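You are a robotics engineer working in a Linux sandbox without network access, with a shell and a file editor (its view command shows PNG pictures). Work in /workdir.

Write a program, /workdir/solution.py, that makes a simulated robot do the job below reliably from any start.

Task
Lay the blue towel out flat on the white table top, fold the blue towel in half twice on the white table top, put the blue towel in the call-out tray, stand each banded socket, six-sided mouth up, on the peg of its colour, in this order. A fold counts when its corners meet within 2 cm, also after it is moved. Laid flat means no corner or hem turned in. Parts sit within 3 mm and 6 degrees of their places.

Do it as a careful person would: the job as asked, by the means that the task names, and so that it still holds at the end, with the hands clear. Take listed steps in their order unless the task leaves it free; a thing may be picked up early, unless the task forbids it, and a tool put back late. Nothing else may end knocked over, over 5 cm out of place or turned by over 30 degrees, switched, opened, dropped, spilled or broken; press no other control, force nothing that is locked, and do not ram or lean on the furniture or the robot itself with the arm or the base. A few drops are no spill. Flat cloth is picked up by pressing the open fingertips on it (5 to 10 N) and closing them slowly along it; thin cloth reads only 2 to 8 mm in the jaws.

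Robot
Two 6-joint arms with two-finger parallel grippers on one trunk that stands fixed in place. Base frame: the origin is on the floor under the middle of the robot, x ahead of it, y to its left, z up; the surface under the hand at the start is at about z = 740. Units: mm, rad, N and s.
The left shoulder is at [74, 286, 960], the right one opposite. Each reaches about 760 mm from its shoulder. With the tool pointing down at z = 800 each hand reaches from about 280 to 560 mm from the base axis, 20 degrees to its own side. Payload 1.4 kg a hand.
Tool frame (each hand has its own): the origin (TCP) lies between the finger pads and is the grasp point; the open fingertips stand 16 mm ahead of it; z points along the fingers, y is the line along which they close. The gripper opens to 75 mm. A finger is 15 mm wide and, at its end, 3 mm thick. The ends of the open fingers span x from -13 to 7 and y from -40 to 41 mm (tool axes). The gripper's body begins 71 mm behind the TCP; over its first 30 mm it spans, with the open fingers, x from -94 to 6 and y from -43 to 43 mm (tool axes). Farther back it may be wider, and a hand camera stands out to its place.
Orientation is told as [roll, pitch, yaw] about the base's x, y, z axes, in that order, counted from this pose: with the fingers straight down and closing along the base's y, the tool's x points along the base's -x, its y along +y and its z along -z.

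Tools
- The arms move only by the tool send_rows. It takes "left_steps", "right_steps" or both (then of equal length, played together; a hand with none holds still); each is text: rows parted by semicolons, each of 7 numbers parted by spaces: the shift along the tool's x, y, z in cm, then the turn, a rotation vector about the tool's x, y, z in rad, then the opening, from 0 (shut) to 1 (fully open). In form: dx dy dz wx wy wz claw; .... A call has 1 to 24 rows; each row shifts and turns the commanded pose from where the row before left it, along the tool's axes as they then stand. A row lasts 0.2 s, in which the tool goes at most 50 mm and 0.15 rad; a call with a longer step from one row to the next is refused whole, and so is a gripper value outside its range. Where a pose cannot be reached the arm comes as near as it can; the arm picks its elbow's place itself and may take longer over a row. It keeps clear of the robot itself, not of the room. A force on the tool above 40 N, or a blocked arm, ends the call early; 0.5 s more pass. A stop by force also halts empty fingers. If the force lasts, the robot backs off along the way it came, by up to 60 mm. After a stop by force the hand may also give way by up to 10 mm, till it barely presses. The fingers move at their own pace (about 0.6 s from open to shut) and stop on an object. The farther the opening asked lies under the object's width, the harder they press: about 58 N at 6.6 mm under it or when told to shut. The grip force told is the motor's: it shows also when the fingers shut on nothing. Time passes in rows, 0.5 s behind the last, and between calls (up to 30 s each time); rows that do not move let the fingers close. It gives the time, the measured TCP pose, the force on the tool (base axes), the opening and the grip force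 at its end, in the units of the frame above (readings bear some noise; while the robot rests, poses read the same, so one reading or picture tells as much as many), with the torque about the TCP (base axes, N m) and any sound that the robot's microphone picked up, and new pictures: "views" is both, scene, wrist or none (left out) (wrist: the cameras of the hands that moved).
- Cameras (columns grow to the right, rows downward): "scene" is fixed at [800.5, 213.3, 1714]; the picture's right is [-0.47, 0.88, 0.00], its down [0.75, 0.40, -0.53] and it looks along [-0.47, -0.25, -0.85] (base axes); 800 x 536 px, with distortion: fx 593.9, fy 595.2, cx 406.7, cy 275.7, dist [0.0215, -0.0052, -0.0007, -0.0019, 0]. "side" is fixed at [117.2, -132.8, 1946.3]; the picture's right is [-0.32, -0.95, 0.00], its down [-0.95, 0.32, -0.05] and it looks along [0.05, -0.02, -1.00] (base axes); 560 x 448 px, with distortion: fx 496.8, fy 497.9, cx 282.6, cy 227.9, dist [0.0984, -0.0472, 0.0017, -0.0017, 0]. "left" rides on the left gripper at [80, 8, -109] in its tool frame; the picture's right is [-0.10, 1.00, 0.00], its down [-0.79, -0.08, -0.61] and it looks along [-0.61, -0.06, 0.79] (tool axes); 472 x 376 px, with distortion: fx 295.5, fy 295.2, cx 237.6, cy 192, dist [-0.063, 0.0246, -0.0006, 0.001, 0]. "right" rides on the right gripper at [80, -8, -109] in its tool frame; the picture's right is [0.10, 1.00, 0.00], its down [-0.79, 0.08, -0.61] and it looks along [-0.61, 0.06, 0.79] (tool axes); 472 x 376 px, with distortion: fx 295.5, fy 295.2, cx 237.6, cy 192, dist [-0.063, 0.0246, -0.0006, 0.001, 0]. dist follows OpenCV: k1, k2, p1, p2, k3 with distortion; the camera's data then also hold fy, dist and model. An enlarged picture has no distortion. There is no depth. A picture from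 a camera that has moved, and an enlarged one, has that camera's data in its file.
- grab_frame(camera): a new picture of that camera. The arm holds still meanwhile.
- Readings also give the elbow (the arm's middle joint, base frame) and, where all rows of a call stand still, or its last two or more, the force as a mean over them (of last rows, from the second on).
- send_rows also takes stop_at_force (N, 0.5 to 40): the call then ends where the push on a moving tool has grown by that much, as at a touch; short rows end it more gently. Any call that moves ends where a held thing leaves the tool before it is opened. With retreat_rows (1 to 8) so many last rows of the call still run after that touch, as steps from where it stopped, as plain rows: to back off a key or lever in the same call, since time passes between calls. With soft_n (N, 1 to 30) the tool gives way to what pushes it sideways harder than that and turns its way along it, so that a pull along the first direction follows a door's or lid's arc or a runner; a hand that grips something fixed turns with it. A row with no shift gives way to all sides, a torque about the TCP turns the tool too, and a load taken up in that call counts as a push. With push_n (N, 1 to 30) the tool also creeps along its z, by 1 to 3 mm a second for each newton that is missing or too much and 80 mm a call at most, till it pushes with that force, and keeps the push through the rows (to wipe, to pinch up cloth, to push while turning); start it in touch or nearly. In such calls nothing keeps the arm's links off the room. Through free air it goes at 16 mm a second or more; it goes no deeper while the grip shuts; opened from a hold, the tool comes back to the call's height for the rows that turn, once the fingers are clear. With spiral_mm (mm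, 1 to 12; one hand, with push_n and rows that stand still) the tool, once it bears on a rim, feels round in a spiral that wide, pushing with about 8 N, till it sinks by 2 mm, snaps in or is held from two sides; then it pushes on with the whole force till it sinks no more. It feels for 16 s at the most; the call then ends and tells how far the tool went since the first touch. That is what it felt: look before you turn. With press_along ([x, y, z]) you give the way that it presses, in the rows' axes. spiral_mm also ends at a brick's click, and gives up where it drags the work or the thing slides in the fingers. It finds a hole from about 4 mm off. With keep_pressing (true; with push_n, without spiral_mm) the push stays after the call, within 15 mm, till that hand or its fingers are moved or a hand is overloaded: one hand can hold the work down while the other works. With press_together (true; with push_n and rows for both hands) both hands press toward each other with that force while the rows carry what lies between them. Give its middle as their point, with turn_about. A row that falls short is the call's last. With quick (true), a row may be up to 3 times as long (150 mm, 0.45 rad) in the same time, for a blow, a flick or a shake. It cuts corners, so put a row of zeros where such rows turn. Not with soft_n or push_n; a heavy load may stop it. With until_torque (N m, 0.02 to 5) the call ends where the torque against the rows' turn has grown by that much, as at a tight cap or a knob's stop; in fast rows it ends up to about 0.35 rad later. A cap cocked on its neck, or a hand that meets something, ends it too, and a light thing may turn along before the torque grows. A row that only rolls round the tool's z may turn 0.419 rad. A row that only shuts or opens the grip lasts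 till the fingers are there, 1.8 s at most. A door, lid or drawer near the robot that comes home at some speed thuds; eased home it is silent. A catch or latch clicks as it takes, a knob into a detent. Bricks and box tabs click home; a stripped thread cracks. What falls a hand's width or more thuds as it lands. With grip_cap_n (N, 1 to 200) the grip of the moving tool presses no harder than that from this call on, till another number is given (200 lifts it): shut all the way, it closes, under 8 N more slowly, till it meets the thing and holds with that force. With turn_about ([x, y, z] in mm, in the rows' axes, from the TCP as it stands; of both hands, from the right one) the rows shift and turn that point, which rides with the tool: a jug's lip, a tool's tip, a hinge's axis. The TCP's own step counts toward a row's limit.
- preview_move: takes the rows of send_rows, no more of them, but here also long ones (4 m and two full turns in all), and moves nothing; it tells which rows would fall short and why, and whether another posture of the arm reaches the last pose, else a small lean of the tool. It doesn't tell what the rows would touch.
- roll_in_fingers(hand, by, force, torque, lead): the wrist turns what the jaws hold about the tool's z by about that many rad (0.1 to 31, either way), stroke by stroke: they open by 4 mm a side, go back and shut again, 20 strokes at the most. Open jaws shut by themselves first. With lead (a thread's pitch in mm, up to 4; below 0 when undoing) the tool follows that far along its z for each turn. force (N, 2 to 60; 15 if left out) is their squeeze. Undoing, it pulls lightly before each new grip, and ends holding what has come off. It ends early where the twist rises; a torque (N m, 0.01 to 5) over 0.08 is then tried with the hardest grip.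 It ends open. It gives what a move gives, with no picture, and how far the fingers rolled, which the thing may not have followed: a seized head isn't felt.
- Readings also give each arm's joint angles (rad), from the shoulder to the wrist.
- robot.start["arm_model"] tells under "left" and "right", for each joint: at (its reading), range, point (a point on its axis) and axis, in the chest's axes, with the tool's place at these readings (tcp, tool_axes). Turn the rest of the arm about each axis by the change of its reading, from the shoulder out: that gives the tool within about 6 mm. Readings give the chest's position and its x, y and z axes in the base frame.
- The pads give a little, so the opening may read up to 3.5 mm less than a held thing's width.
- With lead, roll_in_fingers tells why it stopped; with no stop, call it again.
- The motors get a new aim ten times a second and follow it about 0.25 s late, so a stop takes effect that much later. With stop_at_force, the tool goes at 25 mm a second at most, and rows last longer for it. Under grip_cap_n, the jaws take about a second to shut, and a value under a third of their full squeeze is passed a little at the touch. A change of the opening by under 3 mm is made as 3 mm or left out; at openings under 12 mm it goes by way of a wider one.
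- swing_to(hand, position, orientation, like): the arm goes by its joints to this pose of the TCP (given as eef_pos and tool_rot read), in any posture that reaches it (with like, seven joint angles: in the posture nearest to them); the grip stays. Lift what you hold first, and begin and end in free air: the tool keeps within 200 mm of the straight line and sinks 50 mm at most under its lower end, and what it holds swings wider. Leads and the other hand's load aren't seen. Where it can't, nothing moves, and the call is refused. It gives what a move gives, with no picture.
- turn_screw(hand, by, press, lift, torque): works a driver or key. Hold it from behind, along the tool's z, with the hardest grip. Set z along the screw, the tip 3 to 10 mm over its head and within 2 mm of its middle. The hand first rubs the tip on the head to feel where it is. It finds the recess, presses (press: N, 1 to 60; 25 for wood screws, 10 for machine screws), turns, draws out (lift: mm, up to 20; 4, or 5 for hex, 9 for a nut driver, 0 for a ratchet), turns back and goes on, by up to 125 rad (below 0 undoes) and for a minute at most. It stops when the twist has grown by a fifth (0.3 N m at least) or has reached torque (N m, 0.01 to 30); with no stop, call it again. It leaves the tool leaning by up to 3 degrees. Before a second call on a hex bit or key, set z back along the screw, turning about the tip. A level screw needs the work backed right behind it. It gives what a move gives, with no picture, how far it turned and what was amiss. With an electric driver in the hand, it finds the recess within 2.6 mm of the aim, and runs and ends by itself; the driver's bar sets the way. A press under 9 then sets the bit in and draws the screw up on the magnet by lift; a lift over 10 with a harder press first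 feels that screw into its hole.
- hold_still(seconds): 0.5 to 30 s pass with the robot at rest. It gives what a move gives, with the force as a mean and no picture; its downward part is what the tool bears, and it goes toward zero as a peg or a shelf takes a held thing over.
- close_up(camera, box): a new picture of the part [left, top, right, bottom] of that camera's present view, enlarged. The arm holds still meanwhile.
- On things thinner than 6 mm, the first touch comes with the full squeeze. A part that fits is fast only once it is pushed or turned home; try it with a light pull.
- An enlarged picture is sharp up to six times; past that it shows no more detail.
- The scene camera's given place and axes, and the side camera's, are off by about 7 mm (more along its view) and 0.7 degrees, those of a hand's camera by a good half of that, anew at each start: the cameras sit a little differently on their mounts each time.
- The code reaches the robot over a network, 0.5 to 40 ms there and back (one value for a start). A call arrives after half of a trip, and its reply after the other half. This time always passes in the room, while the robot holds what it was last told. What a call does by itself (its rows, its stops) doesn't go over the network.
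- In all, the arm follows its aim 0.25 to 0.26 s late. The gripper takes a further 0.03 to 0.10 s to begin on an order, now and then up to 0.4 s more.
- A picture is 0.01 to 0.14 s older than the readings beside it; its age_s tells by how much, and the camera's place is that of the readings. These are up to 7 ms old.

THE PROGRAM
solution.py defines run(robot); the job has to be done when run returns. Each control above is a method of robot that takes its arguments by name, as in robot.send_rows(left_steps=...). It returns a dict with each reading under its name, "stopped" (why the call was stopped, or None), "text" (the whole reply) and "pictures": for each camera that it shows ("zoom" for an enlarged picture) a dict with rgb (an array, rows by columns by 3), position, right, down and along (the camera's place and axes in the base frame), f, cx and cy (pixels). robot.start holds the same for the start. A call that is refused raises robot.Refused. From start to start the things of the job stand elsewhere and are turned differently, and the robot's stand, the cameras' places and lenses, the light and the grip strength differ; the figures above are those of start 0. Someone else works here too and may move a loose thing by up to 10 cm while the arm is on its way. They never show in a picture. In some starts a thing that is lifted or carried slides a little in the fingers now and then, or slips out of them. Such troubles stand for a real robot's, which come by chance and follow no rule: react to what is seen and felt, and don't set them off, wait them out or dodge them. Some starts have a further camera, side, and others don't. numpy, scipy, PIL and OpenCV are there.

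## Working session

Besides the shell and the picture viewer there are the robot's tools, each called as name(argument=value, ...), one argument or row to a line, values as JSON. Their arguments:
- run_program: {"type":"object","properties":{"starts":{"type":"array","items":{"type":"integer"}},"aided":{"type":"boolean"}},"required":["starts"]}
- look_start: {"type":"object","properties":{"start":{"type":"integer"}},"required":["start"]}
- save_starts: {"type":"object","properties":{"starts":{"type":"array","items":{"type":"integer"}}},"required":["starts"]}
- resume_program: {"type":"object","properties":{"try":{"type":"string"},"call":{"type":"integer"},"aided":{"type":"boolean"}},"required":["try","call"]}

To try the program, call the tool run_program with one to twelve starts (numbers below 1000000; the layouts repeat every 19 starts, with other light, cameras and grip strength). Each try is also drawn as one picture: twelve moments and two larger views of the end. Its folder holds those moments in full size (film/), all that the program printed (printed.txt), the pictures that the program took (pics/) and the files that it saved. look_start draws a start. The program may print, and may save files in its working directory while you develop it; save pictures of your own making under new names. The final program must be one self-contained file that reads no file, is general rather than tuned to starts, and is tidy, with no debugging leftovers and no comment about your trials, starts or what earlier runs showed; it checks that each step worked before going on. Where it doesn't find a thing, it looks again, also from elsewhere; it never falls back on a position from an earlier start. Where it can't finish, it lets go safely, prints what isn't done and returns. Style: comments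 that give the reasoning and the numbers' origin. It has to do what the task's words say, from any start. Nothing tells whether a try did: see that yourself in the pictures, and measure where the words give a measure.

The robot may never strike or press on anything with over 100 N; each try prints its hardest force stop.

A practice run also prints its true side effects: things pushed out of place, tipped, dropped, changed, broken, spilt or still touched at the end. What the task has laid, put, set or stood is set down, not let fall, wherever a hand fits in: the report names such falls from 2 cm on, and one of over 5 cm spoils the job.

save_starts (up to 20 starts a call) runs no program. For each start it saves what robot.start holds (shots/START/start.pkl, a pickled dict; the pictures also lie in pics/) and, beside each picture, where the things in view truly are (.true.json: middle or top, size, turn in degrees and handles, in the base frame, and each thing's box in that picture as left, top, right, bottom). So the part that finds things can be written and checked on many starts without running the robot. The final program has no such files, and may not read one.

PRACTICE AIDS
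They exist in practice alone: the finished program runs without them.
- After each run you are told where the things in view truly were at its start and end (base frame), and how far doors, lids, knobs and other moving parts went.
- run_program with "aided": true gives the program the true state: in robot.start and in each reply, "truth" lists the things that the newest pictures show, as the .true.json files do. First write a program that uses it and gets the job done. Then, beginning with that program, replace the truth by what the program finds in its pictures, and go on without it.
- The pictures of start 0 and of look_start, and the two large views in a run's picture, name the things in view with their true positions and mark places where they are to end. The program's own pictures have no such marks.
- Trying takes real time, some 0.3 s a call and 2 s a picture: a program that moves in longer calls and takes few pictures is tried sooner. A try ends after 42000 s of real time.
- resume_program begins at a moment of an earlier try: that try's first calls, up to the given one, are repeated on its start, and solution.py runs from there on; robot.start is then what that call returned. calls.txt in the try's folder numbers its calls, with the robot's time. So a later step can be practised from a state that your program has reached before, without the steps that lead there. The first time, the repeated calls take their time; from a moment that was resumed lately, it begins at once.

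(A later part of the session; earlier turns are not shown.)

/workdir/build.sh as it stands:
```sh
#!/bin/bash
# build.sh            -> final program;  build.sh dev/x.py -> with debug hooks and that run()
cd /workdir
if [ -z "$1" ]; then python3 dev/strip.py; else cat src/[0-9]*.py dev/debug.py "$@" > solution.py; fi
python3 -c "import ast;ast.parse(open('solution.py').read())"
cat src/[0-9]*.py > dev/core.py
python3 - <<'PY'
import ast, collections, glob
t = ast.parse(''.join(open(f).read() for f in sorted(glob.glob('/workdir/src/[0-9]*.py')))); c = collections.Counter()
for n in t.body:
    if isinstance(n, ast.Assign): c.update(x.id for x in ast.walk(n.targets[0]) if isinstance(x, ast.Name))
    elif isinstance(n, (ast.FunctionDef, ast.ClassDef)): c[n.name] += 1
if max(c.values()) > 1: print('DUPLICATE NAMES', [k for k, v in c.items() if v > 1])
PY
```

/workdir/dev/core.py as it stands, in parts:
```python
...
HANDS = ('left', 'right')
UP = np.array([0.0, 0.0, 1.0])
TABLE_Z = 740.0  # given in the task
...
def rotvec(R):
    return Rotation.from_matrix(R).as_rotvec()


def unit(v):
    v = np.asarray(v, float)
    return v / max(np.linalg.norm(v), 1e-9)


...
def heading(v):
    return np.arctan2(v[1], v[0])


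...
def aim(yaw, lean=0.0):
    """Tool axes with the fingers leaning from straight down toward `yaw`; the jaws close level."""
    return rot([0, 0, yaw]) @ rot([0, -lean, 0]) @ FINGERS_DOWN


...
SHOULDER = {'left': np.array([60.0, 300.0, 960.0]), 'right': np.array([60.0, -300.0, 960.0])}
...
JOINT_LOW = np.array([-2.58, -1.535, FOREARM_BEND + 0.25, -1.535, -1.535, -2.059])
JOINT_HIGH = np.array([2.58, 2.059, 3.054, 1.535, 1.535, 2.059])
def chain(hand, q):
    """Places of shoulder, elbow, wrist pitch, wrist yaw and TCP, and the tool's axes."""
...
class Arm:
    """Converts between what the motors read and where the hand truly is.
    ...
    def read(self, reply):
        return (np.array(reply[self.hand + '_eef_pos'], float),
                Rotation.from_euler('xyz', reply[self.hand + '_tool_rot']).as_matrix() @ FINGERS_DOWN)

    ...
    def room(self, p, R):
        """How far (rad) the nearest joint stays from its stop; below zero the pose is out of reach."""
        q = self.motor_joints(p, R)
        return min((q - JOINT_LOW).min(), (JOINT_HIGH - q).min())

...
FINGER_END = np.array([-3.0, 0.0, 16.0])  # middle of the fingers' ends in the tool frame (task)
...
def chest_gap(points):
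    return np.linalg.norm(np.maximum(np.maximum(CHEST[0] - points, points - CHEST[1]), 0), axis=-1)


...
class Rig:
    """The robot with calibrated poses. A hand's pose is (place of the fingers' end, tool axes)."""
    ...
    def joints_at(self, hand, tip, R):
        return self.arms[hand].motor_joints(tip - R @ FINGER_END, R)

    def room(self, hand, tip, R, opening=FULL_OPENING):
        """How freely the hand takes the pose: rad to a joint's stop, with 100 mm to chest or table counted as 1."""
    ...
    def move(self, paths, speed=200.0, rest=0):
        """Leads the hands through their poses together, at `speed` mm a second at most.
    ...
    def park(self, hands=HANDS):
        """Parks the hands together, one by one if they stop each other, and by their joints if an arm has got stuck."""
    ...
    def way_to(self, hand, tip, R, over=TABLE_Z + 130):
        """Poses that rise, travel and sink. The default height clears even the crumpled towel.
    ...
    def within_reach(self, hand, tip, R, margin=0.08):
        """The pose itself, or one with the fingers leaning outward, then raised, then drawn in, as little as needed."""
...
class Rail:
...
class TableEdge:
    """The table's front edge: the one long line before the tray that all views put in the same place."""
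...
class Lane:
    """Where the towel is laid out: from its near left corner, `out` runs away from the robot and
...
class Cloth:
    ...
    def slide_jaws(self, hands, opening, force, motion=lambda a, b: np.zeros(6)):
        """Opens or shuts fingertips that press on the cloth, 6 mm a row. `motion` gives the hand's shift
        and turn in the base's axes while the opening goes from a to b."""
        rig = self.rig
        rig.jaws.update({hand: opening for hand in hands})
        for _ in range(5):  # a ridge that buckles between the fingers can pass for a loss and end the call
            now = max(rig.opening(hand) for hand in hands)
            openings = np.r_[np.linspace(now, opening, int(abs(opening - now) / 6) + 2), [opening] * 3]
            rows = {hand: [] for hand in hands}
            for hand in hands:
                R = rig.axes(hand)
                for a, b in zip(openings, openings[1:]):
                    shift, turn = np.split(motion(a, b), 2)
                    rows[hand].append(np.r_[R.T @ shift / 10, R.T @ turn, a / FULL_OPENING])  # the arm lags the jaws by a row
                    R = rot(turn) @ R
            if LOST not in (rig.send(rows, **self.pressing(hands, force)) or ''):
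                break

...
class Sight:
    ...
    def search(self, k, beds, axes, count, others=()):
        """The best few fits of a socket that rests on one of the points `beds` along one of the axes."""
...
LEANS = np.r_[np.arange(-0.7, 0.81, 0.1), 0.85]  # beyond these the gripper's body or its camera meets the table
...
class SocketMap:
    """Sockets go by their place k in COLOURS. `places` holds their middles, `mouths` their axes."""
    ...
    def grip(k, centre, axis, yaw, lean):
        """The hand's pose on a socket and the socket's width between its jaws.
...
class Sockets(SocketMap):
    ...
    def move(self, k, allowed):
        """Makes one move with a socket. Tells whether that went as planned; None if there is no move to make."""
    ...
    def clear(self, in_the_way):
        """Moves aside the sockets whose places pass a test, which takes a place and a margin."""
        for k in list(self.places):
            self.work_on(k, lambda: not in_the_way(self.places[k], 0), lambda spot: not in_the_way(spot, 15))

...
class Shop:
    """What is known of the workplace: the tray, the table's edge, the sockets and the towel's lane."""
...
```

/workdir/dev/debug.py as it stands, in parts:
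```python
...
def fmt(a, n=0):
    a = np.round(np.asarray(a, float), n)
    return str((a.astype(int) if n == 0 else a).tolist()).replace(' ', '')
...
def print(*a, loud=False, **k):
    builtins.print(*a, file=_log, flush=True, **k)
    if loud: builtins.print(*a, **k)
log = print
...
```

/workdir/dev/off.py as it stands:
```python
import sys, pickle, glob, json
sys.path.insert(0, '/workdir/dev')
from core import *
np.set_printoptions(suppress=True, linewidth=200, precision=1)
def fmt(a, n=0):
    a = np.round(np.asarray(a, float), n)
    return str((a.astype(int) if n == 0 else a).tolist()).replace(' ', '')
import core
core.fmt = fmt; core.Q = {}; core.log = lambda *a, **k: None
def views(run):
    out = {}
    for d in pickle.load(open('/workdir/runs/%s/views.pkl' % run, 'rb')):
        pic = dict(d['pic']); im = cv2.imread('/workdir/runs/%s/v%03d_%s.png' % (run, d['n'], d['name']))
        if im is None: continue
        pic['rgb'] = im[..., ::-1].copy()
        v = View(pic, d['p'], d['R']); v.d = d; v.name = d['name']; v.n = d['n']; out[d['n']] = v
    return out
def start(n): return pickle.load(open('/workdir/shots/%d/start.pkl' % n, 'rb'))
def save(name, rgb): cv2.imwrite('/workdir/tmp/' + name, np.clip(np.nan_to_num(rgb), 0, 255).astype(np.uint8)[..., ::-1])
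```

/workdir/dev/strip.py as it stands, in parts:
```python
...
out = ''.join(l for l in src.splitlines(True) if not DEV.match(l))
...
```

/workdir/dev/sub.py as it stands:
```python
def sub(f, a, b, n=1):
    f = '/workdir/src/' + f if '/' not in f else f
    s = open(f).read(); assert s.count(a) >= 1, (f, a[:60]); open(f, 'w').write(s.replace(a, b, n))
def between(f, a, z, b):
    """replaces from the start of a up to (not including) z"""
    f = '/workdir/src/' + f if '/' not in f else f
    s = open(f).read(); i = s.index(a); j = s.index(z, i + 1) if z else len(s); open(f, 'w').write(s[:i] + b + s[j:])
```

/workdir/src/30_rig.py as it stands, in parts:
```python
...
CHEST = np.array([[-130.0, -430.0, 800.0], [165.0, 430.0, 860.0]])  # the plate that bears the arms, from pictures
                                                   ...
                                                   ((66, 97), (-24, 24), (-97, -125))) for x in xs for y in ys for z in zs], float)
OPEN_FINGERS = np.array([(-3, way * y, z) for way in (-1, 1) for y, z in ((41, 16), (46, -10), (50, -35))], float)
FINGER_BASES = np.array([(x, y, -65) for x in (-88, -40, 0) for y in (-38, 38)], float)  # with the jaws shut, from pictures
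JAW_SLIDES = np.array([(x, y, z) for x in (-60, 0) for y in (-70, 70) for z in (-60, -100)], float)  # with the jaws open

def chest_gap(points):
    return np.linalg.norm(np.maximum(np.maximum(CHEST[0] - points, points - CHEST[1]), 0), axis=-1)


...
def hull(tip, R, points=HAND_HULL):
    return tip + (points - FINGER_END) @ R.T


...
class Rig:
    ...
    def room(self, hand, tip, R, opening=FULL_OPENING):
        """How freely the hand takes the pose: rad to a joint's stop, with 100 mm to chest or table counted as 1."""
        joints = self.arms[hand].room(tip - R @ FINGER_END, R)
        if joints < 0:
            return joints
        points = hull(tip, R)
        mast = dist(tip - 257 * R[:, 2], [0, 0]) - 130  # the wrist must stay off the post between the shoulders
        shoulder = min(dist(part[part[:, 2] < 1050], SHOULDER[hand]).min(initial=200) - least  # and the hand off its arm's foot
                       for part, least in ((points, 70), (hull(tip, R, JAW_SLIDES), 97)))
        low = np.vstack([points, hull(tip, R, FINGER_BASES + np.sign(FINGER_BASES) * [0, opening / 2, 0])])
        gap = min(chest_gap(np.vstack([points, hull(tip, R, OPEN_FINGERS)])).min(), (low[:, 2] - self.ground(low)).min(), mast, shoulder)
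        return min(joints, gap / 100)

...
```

```bash
cd /workdir; grep -l preview dev/*.py; grep -h "blocked" runs/113*/log.txt | cut -c1-200 | head; python3 - <<'EOF'
import json,glob
for n in range(19):
    T={}
    for f in glob.glob('shots/%d/pics/*.true.json'%n):
        d=json.load(open(f))
        for t in (d if isinstance(d,list) else d.get('things',d)):
            if 'socket' in t['name']: T[t['name'][:3]]=t.get('centre',t.get('middle'))
    print(n,' '.join('%s(%d,%d)'%(k,v[0],v[1]) for k,v in T.items() if v[0]<205 and abs(v[1])<470))
EOF
```

```text
  #365 t691 r13 l [190,309,819] F[1,0,0] o75.0 g0 stopped in row 13 (left hand): the arm was blocked (arm near the robot's body); the commanded pose is now the 
0 red(203,-159) pin(190,132)
1 whi(200,98) bla(190,-6)
2 red(196,151) gre(198,424) bla(192,309)
3 
4 blu(195,447) pin(200,257)
5 
6 whi(197,373)
7 
8 ora(200,219) bla(199,87)
9 
10 
11 red(186,226) blu(188,301)
12 red(198,245)
13 
14 pin(202,409)
15 pur(200,59) pin(204,450)
16 gre(198,134) pur(194,37) ora(192,187) bla(197,243)
17 ora(199,216) bla(190,113)
18 blu(194,202)
```

```bash
cd /workdir; cat > dev/p45.py <<'EOF'
# what preview_move tells near the chest
def preview(rig, hand, poses, opening):
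    ps = [rig.arms[hand].read(rig.reply)] + [(chain(hand, rig.joints_at(hand, *p))[0][4], chain(hand, rig.joints_at(hand, *p))[1]) for p in poses]
    rows = [np.r_[a[1].T @ (b[0] - a[0]) / 10, rotvec(a[1].T @ b[1]), opening / 75] for a, b in zip(ps, ps[1:])]
    return rig.robot.preview_move(**{hand + '_steps': ';'.join(' '.join('%.5f' % v for v in r) for r in rows)})
@guarded
def run(robot):
    rig = Rig(robot)
    for hand, p, yaw, lean in (('left', (188, 301), 0.18, -0.5), ('right', (186, 226), 2.54, 0.8), ('right', (194, 37), 3.0, 0.5), ('left', (194, 37), -1.3, 0.0), ('left', (300, 37), -1.3, 0.0)):
        R = aim(yaw, lean); tip = np.r_[p, 760.] + 9 * R[:, 2]
        t = time.time(); r = preview(rig, hand, [(tip + (100, 0, 150), R), (tip + 50 * UP, R), (tip + 25 * UP, R), (tip, R)], 40)
        print(hand, p, yaw, lean, '%.2f' % (time.time() - t), {k: v for k, v in r.items() if k != 'pictures'}, loud=True)
EOF
./build.sh dev/p45.py
```

```text
(no output)
```

run_program(
  starts=[11],
  aided=true,
)

```text
start 11: the program ran to its end; ended at 0 s after 5 calls; force stops 0; side effects: none; picture: runs/114_start11/film.png
truly, at the start (base frame, mm): blue towel middle [380.0, 81.0, 762.0], its own corners [[442.0, 212.0, 750.0], [391.0, 98.0, 741.0], [326.0, -54.0, 742.0], [319.0, 144.0, 741.0]], 26% lying open; white table top top [500.0, -170.0, 740.0], turned 90.0 degrees; call-out tray top [479.0, 380.0, 744.0], turned -90.0 degrees; red banded socket middle [186.0, 226.0, 755.0], turned 98.0 degrees; blue banded socket middle [188.0, 301.0, 755.0], turned -37.0 degrees; green banded socket middle [267.0, 415.0, 755.0], turned -116.0 degrees; yellow banded socket middle [253.0, 507.0, 755.0], turned -16.0 degrees; purple banded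 socket middle [233.0, 207.0, 755.0], turned -58.0 degrees; orange banded socket middle [184.0, 567.0, 755.0], turned -99.0 degrees; white banded socket middle [208.0, 497.0, 755.0], turned -42.0 degrees; black banded socket middle [271.0, 333.0, 755.0], turned -57.0 degrees; pink banded socket middle [261.0, 458.0, 755.0], turned -102.0 degrees; call-out tray middle [445.0, 380.0, 754.0], turned -90.0 degrees
truly, at the end (base frame, mm): blue towel middle [380.0, 81.0, 762.0], its own corners [[442.0, 212.0, 750.0], [391.0, 98.0, 741.0], [326.0, -54.0, 742.0], [319.0, 144.0, 741.0]], 26% lying open; white table top top [500.0, -170.0, 740.0], turned 90.0 degrees; call-out tray top [479.0, 380.0, 744.0], turned -90.0 degrees; red banded socket middle [186.0, 226.0, 755.0], turned 98.0 degrees; blue banded socket middle [188.0, 301.0, 755.0], turned -37.0 degrees; green banded socket middle [267.0, 415.0, 755.0], turned -116.0 degrees; yellow banded socket middle [253.0, 507.0, 755.0], turned -16.0 degrees; purple banded socket middle [233.0, 207.0, 755.0], turned -58.0 degrees; orange banded socket middle [184.0, 567.0, 755.0], turned -99.0 degrees; white banded socket middle [208.0, 497.0, 755.0], turned -42.0 degrees; black banded socket middle [271.0, 333.0, 755.0], turned -57.0 degrees; pink banded socket middle [261.0, 458.0, 755.0], turned -102.0 degrees; call-out tray middle [445.0, 380.0, 754.0], turned -90.0 degrees
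45.0, 380.0, 754.0], 'size': [330.0, 270.0, 28.0], 'yaw': -90.0, 'tilt': 0, 'foot_top_z': [740.0, 768.0]}]}
left (300, 37) -1.3 0.0 0.13 {'stopped': None, 'text': 'left hand would fall short: row 1, 2, 3, 4 (row 1: the arm would meet the other arm; short by 124.0 mm and 0.506 rad; no clear posture reaches the last pose from here)', 'left hand would fall short': 'row 1, 2, 3, 4 (row 1: the arm would meet the other arm; short by 124.0 mm and 0.506 rad; no clear posture reaches the last pose from here)', 'truth': [{'name': 'blue towel', 'centre': [380.0, 81.0, 762.0], 'corners': [[239.0, 56.0, 741.0], [326.0, -54.0, 742.0], [463.0, 132.0, 772.0], [442.0, 212.0, 750.0]], 'top_z': 819.0, 'own_corners': [[442.0, 212.0, 750.0], [391.0, 98.0, 741.0], [326.0, -54.0, 742.0], [319.0, 144.0, 741.0]], 'lies_open': 0.26}, {'name': 'white table top', 'top': [500.0, -170.0, 740.0], 'size': [1520.0, 670.0], 'yaw': 90.0}, {'name': 'call-out tray', 'top': [479.0, 380.0, 744.0], 'size': [316.0, 190.0], 'yaw': -90.0}, {'name': 'red banded socket', 'centre': [186.0, 226.0, 755.0], 'size': [17.0, 17.0, 30.0], 'yaw': 98.0, 'tilt': 0, 'foot_top_z': [740.0, 770.0]}, {'name': 'blue banded socket', 'centre': [188.0, 301.0, 755.0], 'size': [17.0, 17.0, 30.0], 'yaw': -37.0, 'tilt': 0, 'foot_top_z': [740.0, 770.0]}, {'name': 'green banded socket', 'centre': [267.0, 415.0, 755.0], 'size': [17.0, 17.0, 30.0], 'yaw': -116.0, 'tilt': 0, 'foot_top_z': [740.0, 770.0]}, {'name': 'yellow banded socket', 'centre': [253.0, 507.0, 755.0], 'size': [18.0, 18.0, 30.0], 'yaw': -16.0, 'tilt': 0, 'foot_top_z': [740.0, 770.0]}, {'name': 'purple banded socket', 'centre': [233.0, 207.0, 755.0], 'size': [19.0, 19.0, 30.0], 'yaw': -58.0, 'tilt': 0, 'foot_top_z': [740.0, 770.0]}, {'name': 'orange banded socket', 'centre': [184.0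, 567.0, 755.0], 'size': [21.0, 21.0, 30.0], 'yaw': -99.0, 'tilt': 0, 'foot_top_z': [740.0, 770.0]}, {'name': 'white banded socket', 'centre': [208.0, 497.0, 755.0], 'size': [23.0, 23.0, 30.0], 'yaw': -42.0, 'tilt': 0, 'foot_top_z': [740.0, 770.0]}, {'name': 'black banded socket', 'centre': [271.0, 333.0, 755.0], 'size': [24.0, 24.0, 30.0], 'yaw': -57.0, 'tilt': 0, 'foot_top_z': [740.0, 770.0]}, {'name': 'pink banded socket', 'centre': [261.0, 458.0, 755.0], 'size': [27.0, 27.0, 30.0], 'yaw': -102.0, 'tilt': 0, 'foot_top_z': [740.0, 770.0]}, {'name': 'call-out tray', 'centre': [445.0, 380.0, 754.0], 'size': [330.0, 270.0, 28.0], 'yaw': -90.0, 'tilt': 0, 'foot_top_z': [740.0, 768.0]}]}
```

```bash
cd /workdir; cat > dev/p45.py <<'EOF'
# what preview_move tells near the chest
def motor(rig, hand, pose):
    points, R = chain(hand, rig.joints_at(hand, *pose)); return points[4], R
def preview(rig, hand, poses, opening):
    ps = [rig.arms[hand].read(rig.reply)] + [motor(rig, hand, p) for p in poses]
    rows = [np.r_[a[1].T @ (b[0] - a[0]) / 10, rotvec(a[1].T @ b[1]), opening / 75] for a, b in zip(ps, ps[1:])]
    return rig.robot.preview_move(**{hand + '_steps': ';'.join(' '.join('%.5f' % v for v in r) for r in rows)})['text'], ps
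@guarded
def run(robot):
    rig = Rig(robot); rig.park(); rng = np.random.default_rng(int(robot.start['left_eef_pos'][0] * 10)); out = []; t0 = time.time()
    for hand in HANDS:
      for y0 in ((-100, 100, 250, 400, 520) if hand == 'left' else (-350, -150, 50, 220)):
        base = np.array([330., y0, 900]); yaw0 = heading(base - SHOULDER[hand]); rig.move({hand: rig.way_to(hand, *rig.within_reach(hand, base, aim(yaw0)))}, speed=240)
        n = 0
        while n < 250:
            p = np.array([rng.uniform(178, 200), y0 + rng.uniform(-100, 100), 752]); yaw = heading(p - SHOULDER[hand]) + rng.uniform(-2, 2); lean = rng.uniform(-0.7, 0.85); R = aim(yaw, lean)
            back = unit(np.array([rng.uniform(0.5, 1), 0, rng.uniform(0, 1)])); opening = rng.choice([26, 42, 75])
            if rng.random() < 0.3: p[2] += rng.uniform(0, 80)
            safe = p + 110 * back
            if min(rig.arms[hand].room(q - R @ FINGER_END, R) for q in (p, safe)) < 0.05 or rig.room(hand, safe, R) < 0.1 or rig.room(hand, p, R) < -0.01: continue
            n += 1; text, ps = preview(rig, hand, [(safe + 60 * UP, R), (safe, R), (p, R)], opening)
            out.append(dict(hand=hand, p=p, yaw=yaw, lean=lean, opening=opening, text=text, ps=ps[2:], room=rig.room(hand, p, R)))
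        pickle.dump(out, open('previews.pkl', 'wb'))
      rig.park()
    print(len(out), '%.0f' % (time.time() - t0), loud=True)
EOF
./build.sh dev/p45.py
```

```text
(no output)
```

run_program(
  starts=[11],
  aided=true,
)

```text
start 11: the program ran to its end; ended at 85 s after 2263 calls; force stops 0; side effects: none; picture: runs/115_start11/film.png
truly, at the start (base frame, mm): blue towel middle [380.0, 81.0, 762.0], its own corners [[442.0, 212.0, 750.0], [391.0, 98.0, 741.0], [326.0, -54.0, 742.0], [319.0, 144.0, 741.0]], 26% lying open; white table top top [500.0, -170.0, 740.0], turned 90.0 degrees; call-out tray top [479.0, 380.0, 744.0], turned -90.0 degrees; red banded socket middle [186.0, 226.0, 755.0], turned 98.0 degrees; blue banded socket middle [188.0, 301.0, 755.0], turned -37.0 degrees; green banded socket middle [267.0, 415.0, 755.0], turned -116.0 degrees; yellow banded socket middle [253.0, 507.0, 755.0], turned -16.0 degrees; purple banded socket middle [233.0, 207.0, 755.0], turned -58.0 degrees; orange banded socket middle [184.0, 567.0, 755.0], turned -99.0 degrees; white banded socket middle [208.0, 497.0, 755.0], turned -42.0 degrees; black banded socket middle [271.0, 333.0, 755.0], turned -57.0 degrees; pink banded socket middle [261.0, 458.0, 755.0], turned -102.0 degrees; call-out tray middle [445.0, 380.0, 754.0], turned -90.0 degrees
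truly, at the end (base frame, mm): blue towel middle [380.0, 81.0, 762.0], its own corners [[442.0, 212.0, 750.0], [391.0, 98.0, 741.0], [326.0, -54.0, 742.0], [319.0, 144.0, 741.0]], 26% lying open; white table top top [500.0, -170.0, 740.0], turned 90.0 degrees; call-out tray top [479.0, 380.0, 744.0], turned -90.0 degrees; red banded socket middle [186.0, 226.0, 755.0], turned 98.0 degrees; blue banded socket middle [188.0, 301.0, 755.0], turned -37.0 degrees; green banded socket middle [267.0, 415.0, 755.0], turned -116.0 degrees; yellow banded socket middle [253.0, 507.0, 755.0], turned -16.0 degrees; purple banded socket middle [233.0, 207.0, 755.0], turned -58.0 degrees; orange banded socket middle [184.0, 567.0, 755.0], turned -99.0 degrees; white banded socket middle [208.0, 497.0, 755.0], turned -42.0 degrees; black banded socket middle [271.0, 333.0, 755.0], turned -57.0 degrees; pink banded socket middle [261.0, 458.0, 755.0], turned -102.0 degrees; guide plate middle [276.0, 725.0, 748.0], turned -90.0 degrees; folded orange t-shirt middle [371.0, -739.0, 769.0], turned -89.0 degrees; folded orange t-shirt middle [388.0, -734.0, 749.0], turned -91.0 degrees
2250 229
```

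```bash
cd /workdir/dev; cat > t67.py <<'EOF'
from off import *
import re, collections
D = pickle.load(open('/workdir/runs/115_start11/previews.pkl', 'rb'))
print(collections.Counter(re.sub(r'[\d.]+ (mm|rad)', 'X', d['text'])[5:150] for d in D).most_common(8))
for o in (26, 42, 75):
  for lo, hi in ((-0.02, 0.02), (0.02, .05), (.05, .1), (.1, .15), (.15, .2), (.2, .3), (.3, 1)):
    S = [d for d in D if lo < d['room'] <= hi and d['opening'] == o]
    print('%d/%d' % (sum('fall short' in d['text'] and 'would fall' in d['text'] for d in S), len(S)), end=' ')
  print()
EOF
python3 t67.py
```

```text
[(' row is in reach', 639), (" hand would fall short: row 3 (row 3: the arm would meet the robot's body; short by X and X; no clear posture reaches the last pose from here)", 561), ("hand would fall short: row 3 (row 3: the arm would meet the robot's body; short by X and X; no clear posture reaches the last pose from here)", 483), ("hand would fall short: row 3 (row 3: the arm would meet the robot's body; short by X and X; no clear posture reaches the last pose from here; it ", 248), (" hand would fall short: row 3 (row 3: the arm would meet the robot's body; short by X and X; no clear posture reaches the last pose from here; it", 186), ('hand would fall short: row 1, 3 (row 1: joint 4 at its end (1 is at the shoulder); short by X and X; no clear posture reaches the last pose from ', 27), ('hand would fall short: row 1 (row 1: joint 4 at its end (1 is at the shoulder); short by X and X; another posture of the arm reaches the last pos', 23), (' hand would fall short: row 1, 3 (row 1: joint 4 at its end (1 is at the shoulder); short by X and X; no clear posture reaches the last pose from', 23)]
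442/450 37/40 23/45 11/45 4/39 3/57 2/54 
436/446 32/41 26/47 13/42 10/30 12/67 1/72 
472/485 22/27 32/51 11/42 6/42 12/60 4/68 
```

```bash
cd /workdir/dev; cat > t67.py <<'EOF'
from off import *
import re, collections
D = pickle.load(open('/workdir/runs/115_start11/previews.pkl', 'rb'))
B, F = [], []
for d in D:
    (a, Ra), (b, Rb) = d['ps']
    m = re.search(r"short: row 3 \(row 3: the arm would meet the robot's body; short by ([\d.]+) mm and ([\d.]+) rad", d['text'])
    if m and float(m[1]) < 100: B.append((b + float(m[1]) * unit(a - b), Rb, d['opening'], float(m[1]), float(m[2]), d['hand']))
    elif 'in reach' in d['text']: F.append((b, Rb, d['opening'], 0, 0, d['hand']))
print(len(B), len(F), np.percentile([b[4] for b in B], [50, 90, 100]), sorted({b[3] for b in B})[:30])
def boxpts(x, y, z, n=4): return np.array(list(product(np.linspace(*x, n), np.linspace(*y, n), np.linspace(*z, n))))
def parts(o):
    fing = np.array([(x, w * (o / 2 + t), z) for w in (-1, 1) for z in np.linspace(16, -60, 9) for x in (-11 - (16 - z) * .1, 5 + (16 - z) * .1) for t in (0, 3 + (16 - z) * 0.33)])
    return dict(fing=fing, body=boxpts((-94, 6), (-43, 43), (-101, -71)), wrist=boxpts((-85, 0), (-40, 40), (-200, -101)), cam=boxpts((66, 97), (-24, 24), (-125, -97)))
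if __name__ == '__main__':
  for o in (26, 42, 75):
    G = collections.defaultdict(list)
    for p, R, op, *_ in B:
        if op != o: continue
        g = {k: chest_gap(p + v @ R.T) for k, v in parts(o).items()}; k = min(g, key=lambda k: g[k].min()); G[k].append(np.r_[g[k].min(), (p + parts(o)[k] @ R.T)[g[k].argmin(), 2]])
    for k, v in G.items(): print(o, k, len(v), np.percentile(np.array(v)[:, 0], [2, 10, 50, 90, 98]))
EOF
python3 t67.py
```

```text
1465 639 [0. 0. 0.] [3.0, 5.0, 6.0, 8.0, 9.0, 11.0, 12.0, 13.0, 14.0, 15.0, 16.0, 17.0, 18.0, 19.0, 20.0, 21.0, 22.0, 23.0, 24.0, 25.0, 26.0, 27.0, 28.0, 29.0, 30.0, 31.0, 32.0, 33.0, 34.0, 35.0]
26 cam 69 [ 0.   0.   0.  10.2 15. ]
26 fing 239 [ 0.   3.6 15.6 24.6 33.6]
26 body 177 [ 5.  15.2 21.1 30.5 33.4]
42 fing 343 [ 0.   1.  10.6 22.2 29.5]
42 body 94 [ 6.3  9.9 22.9 29.9 32.5]
42 cam 45 [0.  0.  0.  4.2 8.6]
75 fing 418 [ 0.   0.   0.  13.2 25.7]
75 body 53 [ 6.4 15.  21.2 28.4 31.8]
75 cam 25 [0.  0.  0.  0.  0.9]
75 wrist 2 [5.9 6.  6.4 6.8 6.9]
```

```bash
cd /workdir/dev; cat > t68.py <<'EOF'
from t67 import *
P = np.array([b[0] for b in B]); Rs = np.array([b[1] for b in B]); O = np.array([b[2] for b in B]); FP = np.array([b[0] for b in F]); FR = np.array([b[1] for b in F])
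def gaps(x, P, Rs):
    box, S = x[:3], x[3:].reshape(-1, 4)
    c = P[:, None] + np.einsum('nij,kj->nki', Rs, S[:, :3])
    lo, hi = np.array([-130, -430, box[1]]), np.array([box[0], 430, box[2]])
    return np.linalg.norm(np.maximum(np.maximum(lo - c, c - hi), 0), axis=-1) - S[:, 3]
use = np.abs(P[:, 1]) < 330
rng = np.random.default_rng(0)
for K in (2, 3, 4, 5, 7):
    best = None
    for rep in range(8):
        x0 = np.r_[150, 785, 850, np.c_[rng.uniform(-60, 40, K), rng.uniform(-15, 15, K), np.linspace(0, -130, K), np.linspace(30, 60, K)].ravel()]
        r = least_squares(lambda x: np.r_[gaps(x, P[use], Rs[use]).min(1), 0.1 * (x[:3] - x0[:3])], x0, loss='soft_l1', f_scale=1.0, max_nfev=80)
        if best is None or r.cost < best.cost: best = r
    g = gaps(best.x, P[use], Rs[use]); e = g.min(1)
    print(K, 'box', best.x[:3], 'res', np.percentile(e, [1, 10, 50, 90, 99]), 'by opening', [round(np.median(e[O[use] == o]), 1) for o in (26, 42, 75)], 'free min', np.percentile(gaps(best.x, FP, FR).min(1), [0, 2]))
    print('   ', ' '.join(fmt(s) + 'x%d' % (g.argmin(1) == i).sum() for i, s in enumerate(best.x[3:].reshape(-1, 4))))
EOF
python3 t68.py
```

```text
1465 639 [0. 0. 0.] [3.0, 5.0, 6.0, 8.0, 9.0, 11.0, 12.0, 13.0, 14.0, 15.0, 16.0, 17.0, 18.0, 19.0, 20.0, 21.0, 22.0, 23.0, 24.0, 25.0, 26.0, 27.0, 28.0, 29.0, 30.0, 31.0, 32.0, 33.0, 34.0, 35.0]
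2 box [245.2 783.9 892.4] res [-0. -0. -0. -0. -0.] by opening [np.float64(-0.0), np.float64(-0.0), np.float64(-0.0)] free min [-0. -0.]
    [13,6,-24,0]x967 [-53,-4,-65,0]x213
3 box [231.1 774.9 883.5] res [-0. -0. -0. -0. -0.] by opening [np.float64(-0.0), np.float64(-0.0), np.float64(-0.0)] free min [-0. -0.]
    [-17,-1,-8,0]x796 [-72,0,-65,0]x182 [71,7,-78,0]x202
4 box [230.7 782.3 872.7] res [-0. -0. -0.  0.  0.] by opening [np.float64(-0.0), np.float64(-0.0), np.float64(-0.0)] free min [-0. -0.]
    [-1,-1,3,0]x555 [-36,-1,-40,0]x164 [-77,0,-56,0]x141 [46,4,-76,0]x320
5 box [231.1 782.1 871.5] res [-0. -0. -0.  0.  0.] by opening [np.float64(-0.0), np.float64(-0.0), np.float64(-0.0)] free min [-0. -0.]
    [11,2,-2,0]x575 [-31,-4,-33,0]x134 [-76,0,-54,0]x261 [13,7,-100,0]x9 [54,-6,-84,0]x201
7 box [185.6 770.6 883.6] res [-0. -0. -0. -0.  0.] by opening [np.float64(-0.0), np.float64(-0.0), np.float64(-0.0)] free min [-0. -0.]
    [-31,-156,-5,0]x464 [-51,40,-12,0]x206 [-100,13,-71,0]x32 [38,-57,-51,0]x70 [4,149,-17,0]x407 [-32,2,-129,8]x0 [-30,-24,-149,22]x1
```

```bash
cd /workdir/dev; python3 - <<'EOF'
s=open('t68.py').read()
s=s.replace("return np.linalg.norm(np.maximum(np.maximum(lo - c, c - hi), 0), axis=-1) - S[:, 3]","q = np.maximum(lo - c, c - hi)\n    return np.linalg.norm(np.maximum(q, 0), axis=-1) + np.minimum(q.max(-1), 0) - S[:, 3]")
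s=s.replace("(2, 3, 4, 5, 7)","(3, 4, 6, 9)").replace("range(8)","range(5)")
open('t68.py','w').write(s)
EOF
python3 t68.py | tail -8 | sed 's/np.float64//g'
```

```text
3 box [216.2 786.6 889.6] res [-14.5  -6.5  -0.    5.7  19.4] by opening [(0.0), (-0.0), (0.1)] free min [-18.5 -10.9]
    [-19,-10,-37,-1]x462 [-18,24,-48,-10]x374 [-57,0,-92,16]x344
4 box [206.5 787.5 879. ] res [-14.8  -6.4   0.1   5.6  11.3] by opening [(0.1), (0.1), (-0.0)] free min [-22.2 -10.2]
    [-17,-10,-22,6]x381 [-17,28,-43,-4]x333 [-54,0,-87,26]x385 [84,1,-95,-25]x81
6 box [152.5 811.2 852.2] res [-8.1 -3.8 -0.1  4.5 10.9] by opening [(-0.1), (-0.1), (0.0)] free min [-17.   -5.8]
    [-16,-31,-40,46]x362 [-75,-45,-63,34]x152 [-16,31,-42,47]x421 [-75,45,-64,35]x171 [83,2,-119,24]x74 [-135,199,-1339,518]x0
9 box [160.5 800.  854.9] res [-7.5 -3.7  0.   3.2  6. ] by opening [(-0.1), (0.1), (0.0)] free min [-15.6  -5.1]
    [-6,25,-2,25]x43 [-7,-22,-4,30]x52 [-103,-11,-58,2]x0 [-18,29,-47,41]x391 [-74,41,-64,30]x166 [-22,-36,-40,2]x0 [-19,-28,-48,43]x343 [-76,-43,-64,28]x126 [82,1,-115,17]x59
```

```bash
cd /workdir/dev; cat > t68.py <<'EOF'
from t67 import *
P = np.array([b[0] for b in B]); Rs = np.array([b[1] for b in B]); O = np.array([b[2] for b in B]); FP = np.array([b[0] for b in F]); FR = np.array([b[1] for b in F]); SH = np.array([b[3] for b in B])
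def spheres(x):
    S = x[3:].reshape(-1, 4); n = len(S) - 2
    chainp = np.vstack([np.linspace(a, b, 4) for a, b in zip(S[:n - 1], S[1:n])] + [np.linspace(S[n], S[n + 1], 2)])
    return np.vstack([chainp, chainp * [1, -1, 1, 1]])
def gaps(x, P, Rs):
    box, S = x[:3], spheres(x)
    c = P[:, None] + np.einsum('nij,kj->nki', Rs, S[:, :3])
    lo, hi = np.array([-130, -430, box[1]]), np.array([box[0], 430, box[2]])
    q = np.maximum(lo - c, c - hi)
    return np.linalg.norm(np.maximum(q, 0), axis=-1) + np.minimum(q.max(-1), 0) - S[:, 3]
use = np.abs(P[:, 1]) < 330
if __name__ == '__main__':
  for name, S0 in (('3', [(-3, 35, 10, 15), (-18, 29, -47, 42), (-75, 42, -64, 29), (82, 10, -115, 17), (60, 10, -100, 17)]), ('5', [(-3, 35, 10, 15), (-3, 45, -20, 20), (-10, 50, -55, 20), (-85, 50, -65, 20), (-85, 40, -110, 20), (82, 10, -115, 17), (60, 10, -100, 17)])):
    x0 = np.r_[160, 800, 855, np.ravel(S0)]
    r = least_squares(lambda x: np.r_[gaps(x, P[use], Rs[use]).min(1), 0.05 * (x - x0)], x0, loss='soft_l1', f_scale=1.0, max_nfev=80)
    g = gaps(r.x, P, Rs); e = g.min(1)
    print(name, 'box', r.x[:3], 'res', np.percentile(e[use], [1, 10, 50, 90, 99]), 'free min', np.percentile(gaps(r.x, FP, FR).min(1), [0, 2, 5]))
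    print('   ', ' '.join(fmt(s) for s in r.x[3:].reshape(-1, 4)))
    print('   by y', [(y, fmt(np.percentile(e[np.abs(P[:, 1] - y) < 50], [5, 50, 95]))) for y in range(-400, 500, 100)])
    print('   by short', [(y, fmt(np.percentile(e[use & (np.abs(SH - y) < 10)], [5, 50, 95]))) for y in range(10, 90, 20)])
EOF
python3 t68.py | tail -8 | sed 's/np.float64//g'
```

```text
3 box [156.8 795.  854.1] res [-5.7 -2.9 -0.   2.6  5. ] free min [-11.7  -4.8  -2.7]
    [-6,21,12,27] [-14,35,-49,39] [-89,57,-57,14] [84,0,-117,19] [68,17,-107,14]
   by y [(-400, '[-9,-2,3]'), (-300, '[-4,-1,2]'), (-200, '[-5,-1,2]'), (-100, '[-4,0,3]'), (0, '[-3,0,3]'), (100, '[-4,0,3]'), (200, '[-3,0,3]'), (300, '[-3,0,2]'), (400, '[-6,0,4]')]
   by short [(10, '[-5,0,3]'), (30, '[-3,0,4]'), (50, '[-4,0,4]'), (70, '[-3,0,3]')]
5 box [158.1 792.8 856.1] res [-5.2 -2.5  0.   2.3  4.5] free min [-9.1 -2.8 -1.4]
    [5,35,14,12] [-26,28,-50,43] [-7,45,-50,27] [-86,55,-57,15] [-83,32,-105,29] [84,0,-117,17] [67,24,-103,7]
   by y [(-400, '[-7,-2,2]'), (-300, '[-4,-1,0]'), (-200, '[-4,-1,3]'), (-100, '[-4,0,2]'), (0, '[-3,0,3]'), (100, '[-3,0,4]'), (200, '[-3,0,3]'), (300, '[-2,0,2]'), (400, '[-5,0,2]')]
   by short [(10, '[-3,0,2]'), (30, '[-3,0,3]'), (50, '[-4,0,4]'), (70, '[-4,0,3]')]
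```

```bash
cd /workdir/dev; cat >> off.py <<'EOF'
def rig_of(run):
    s = pickle.load(open('/workdir/runs/%s/state.pkl' % run, 'rb')); rig = Rig.__new__(Rig); rig.arms = {}; rig.jaws = {h: 75.0 for h in HANDS}
    for h in HANDS:
        a = Arm.__new__(Arm); a.hand = h; a.error, a.mount = s['arms'][h]; rig.arms[h] = a
    shop = Shop.__new__(Shop); shop.rig, shop.rail = rig, Rail(*s['rail']); rig.ground = shop.ground
    shop.edge = TableEdge.__new__(TableEdge); vars(shop.edge).update(s['edge']); shop.lane = Lane.__new__(Lane); vars(shop.lane).update(s['lane']); shop.sockets = dict(s['sockets']); shop.bay_filling = 10.0
    return rig, shop, s
EOF
cat > t69.py <<'EOF'
from t68 import *
x = np.r_[156.8, 795, 854, -6,21,12,27, -14,35,-49,39, -89,57,-57,14, 84,0,-117,19, 68,17,-107,14]
for run in ('113_start16', '113_start11', '113_start17', '113_start2'):
    rig, shop, s = rig_of(run); L = open('/workdir/runs/%s/log.txt' % run).read().split('\n'); out = []
    for i, l in enumerate(L):
        if l.startswith('PLAN') and 'None' not in l: w = l.split("'"); hand, (yaw, lean) = w[1], eval(w[3])
        if l.startswith('FELL') and '#' in L[i - 1] and 'o75' not in L[i - 1] and ' g0' in L[i - 1]:
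            tip = np.array(eval(L[i - 1].split()[4]), float); R = aim(yaw, lean); pts, Rm = chain(hand, rig.joints_at(hand, tip, R))
            if tip[0] < 230: out.append('%s%d/%d' % (hand[0], gaps(x, (tip - R @ FINGER_END)[None], R[None]).min(), gaps(x, pts[4][None], Rm[None]).min()))
    print(run, 'true/motor', ' '.join(out[:22]))
EOF
python3 t69.py | tail -4
```

```text
113_start16 true/motor r5/0 r3/-1 r3/-1 r6/0 r2/-1 r1/-1 r5/2 r8/6 r0/-2 r2/0 r0/-2 r0/-2 r2/0 r0/-3 r0/-2 r-1/-3 r4/0 r9/6 l-2/0 l-2/0 r8/4 r3/0
113_start11 true/motor r-6/-8 r-7/-10 r-4/-7 r-6/-8 r-6/-8 r-5/-8 r-6/-8 r-1/-3 r3/2 r-6/-9 r3/2 r-7/-10 r2/0 r-6/-9 r-2/-4 r4/2 r4/2 r-6/-9 r3/1 r5/3 r8/6
113_start17 true/motor l-3/-3 l-4/-3 l-3/-3 l-3/-3 l-3/-3 l-2/-2 r-4/-1 r-2/0 r-6/-5 r-6/-1 r-4/-2 r-3/-2 r-3/-2 r-4/-3 r-2/0 r-3/-2
113_start2 true/motor 
```

```bash
cd /workdir/dev; python3 - <<'EOF'
from sub import *
f='30_rig.py'
between(f,"OPEN_FINGERS = ","FINGER_BASES =","")
sub(f,"""def chest_gap(points):
    return np.linalg.norm(np.maximum(np.maximum(CHEST[0] - points, points - CHEST[1]), 0), axis=-1)
""","""# The robot keeps a padded hand, whatever its opening, off a box round the chest. The box and the padding's spheres
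# (x, y, z, radius in the tool frame) are fitted to what preview_move tells, and agree with that to 5 mm.
GUARDED = np.array([[-130.0, -430.0, 795.0], [157.0, 430.0, 854.0]])
PADDING = np.vstack([np.linspace(a, b, 4) * [1, way, 1, 1] for way in (-1, 1) for a, b in (
    ((-6, 21, 12, 27), (-14, 35, -49, 39)), ((-14, 35, -49, 39), (-89, 57, -57, 14)), ((84, 0, -117, 19), (68, 17, -107, 14)))])


def chest_gap(points, box=CHEST):
    return np.linalg.norm(np.maximum(np.maximum(box[0] - points, points - box[1]), 0), axis=-1)
""")
sub(f,"""        joints = self.arms[hand].room(tip - R @ FINGER_END, R)
        if joints < 0:
            return joints
        points = hull(tip, R)
""","""        q = self.joints_at(hand, tip, R)
        joints = min((q - JOINT_LOW).min(), (JOINT_HIGH - q).min())
        if joints < 0:
            return joints
        points, guard = hull(tip, R), np.inf
        if points[:, 0].min() < GUARDED[1, 0] + 100:  # the robot goes by its motors' readings
            links, axes = chain(hand, q)
            guard = (chest_gap(links[4] + PADDING[:, :3] @ axes.T, GUARDED) - PADDING[:, 3]).min()
""")
sub(f,"gap = min(chest_gap(np.vstack([points, hull(tip, R, OPEN_FINGERS)])).min(), (low","gap = min(guard, chest_gap(points).min(), (low")
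EOF
cd ..; ./build.sh dev/p45.py; grep -n "\.room(p\|arms\[hand\].room\|arm.room\|\]\.room(" src/*.py; cd dev; cat > t70.py <<'EOF'
from off import *
rig, shop, s = rig_of('113_start11'); shop.sockets.clear(); rig.ground = lambda p: TABLE_Z
for x in (184, 192):
  for y in range(-200, 500, 50):
    res = []
    for hand in HANDS:
        best = {}
        for yaw in np.arange(-np.pi, np.pi, 0.15):
            for lean in LEANS:
                tip, R, _ = SocketMap.grip(0, np.array([x, y, 755.]), UP, yaw, lean); r = rig.room(hand, tip, R)
                key = lean >= 0
                if r > best.get(key, (0.0,))[0]: best[key] = r, yaw, lean
        res += ['%s %.2f y%.1f l%.1f' % (hand[0], *b) for b in best.values()]
    print(x, y, ' | '.join(res))
EOF
python3 t70.py
```

```text
184 -200 l 0.05 y0.5 l-0.7 | r 0.25 y0.0 l-0.6
184 -150 l 0.12 y0.2 l-0.6 | r 0.23 y0.0 l-0.6
184 -100 l 0.15 y0.0 l-0.6 | r 0.22 y0.0 l-0.6
184 -50 l 0.16 y0.0 l-0.7 | r 0.21 y0.0 l-0.6
184 0 l 0.16 y0.0 l-0.7 | r 0.20 y-0.1 l-0.7
184 50 l 0.15 y0.0 l-0.7 | r 0.19 y-0.1 l-0.7
184 100 l 0.15 y0.0 l-0.7 | r 0.16 y-0.1 l-0.7
184 150 l 0.14 y0.0 l-0.7 | r 0.12 y-0.1 l-0.6
184 200 l 0.13 y0.0 l-0.7 | r 0.03 y-0.3 l-0.5
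184 250 l 0.13 y0.0 l-0.7
184 300 l 0.12 y0.0 l-0.7
184 350 l 0.12 y0.0 l-0.7
184 400 l 0.13 y0.0 l-0.7
184 450 l 0.23 y0.6 l-0.6
192 -200 l 0.12 y0.5 l-0.7 | r 0.31 y0.0 l-0.6
192 -150 l 0.02 y-3.0 l0.8 | l 0.19 y0.0 l-0.4 | r 0.30 y0.0 l-0.6
192 -100 l 0.21 y0.0 l-0.6 | r 0.29 y0.0 l-0.6
192 -50 l 0.22 y0.0 l-0.6 | r 0.28 y0.0 l-0.6
192 0 l 0.21 y0.0 l-0.6 | r 0.26 y0.0 l-0.6
192 50 l 0.21 y0.0 l-0.6 | r 0.24 y-0.1 l-0.6
192 100 l 0.20 y0.0 l-0.6 | r 0.22 y-0.1 l-0.6
192 150 l 0.20 y0.0 l-0.7 | r 0.18 y-0.1 l-0.5
192 200 l 0.20 y0.0 l-0.7 | r 0.10 y-0.4 l-0.7
192 250 l 0.19 y0.0 l-0.7 | r 0.02 y-0.6 l-0.7
192 300 l 0.19 y0.0 l-0.7
192 350 l 0.19 y0.0 l-0.7
192 400 l 0.20 y0.0 l-0.7
192 450 l 0.29 y0.5 l-0.6
```

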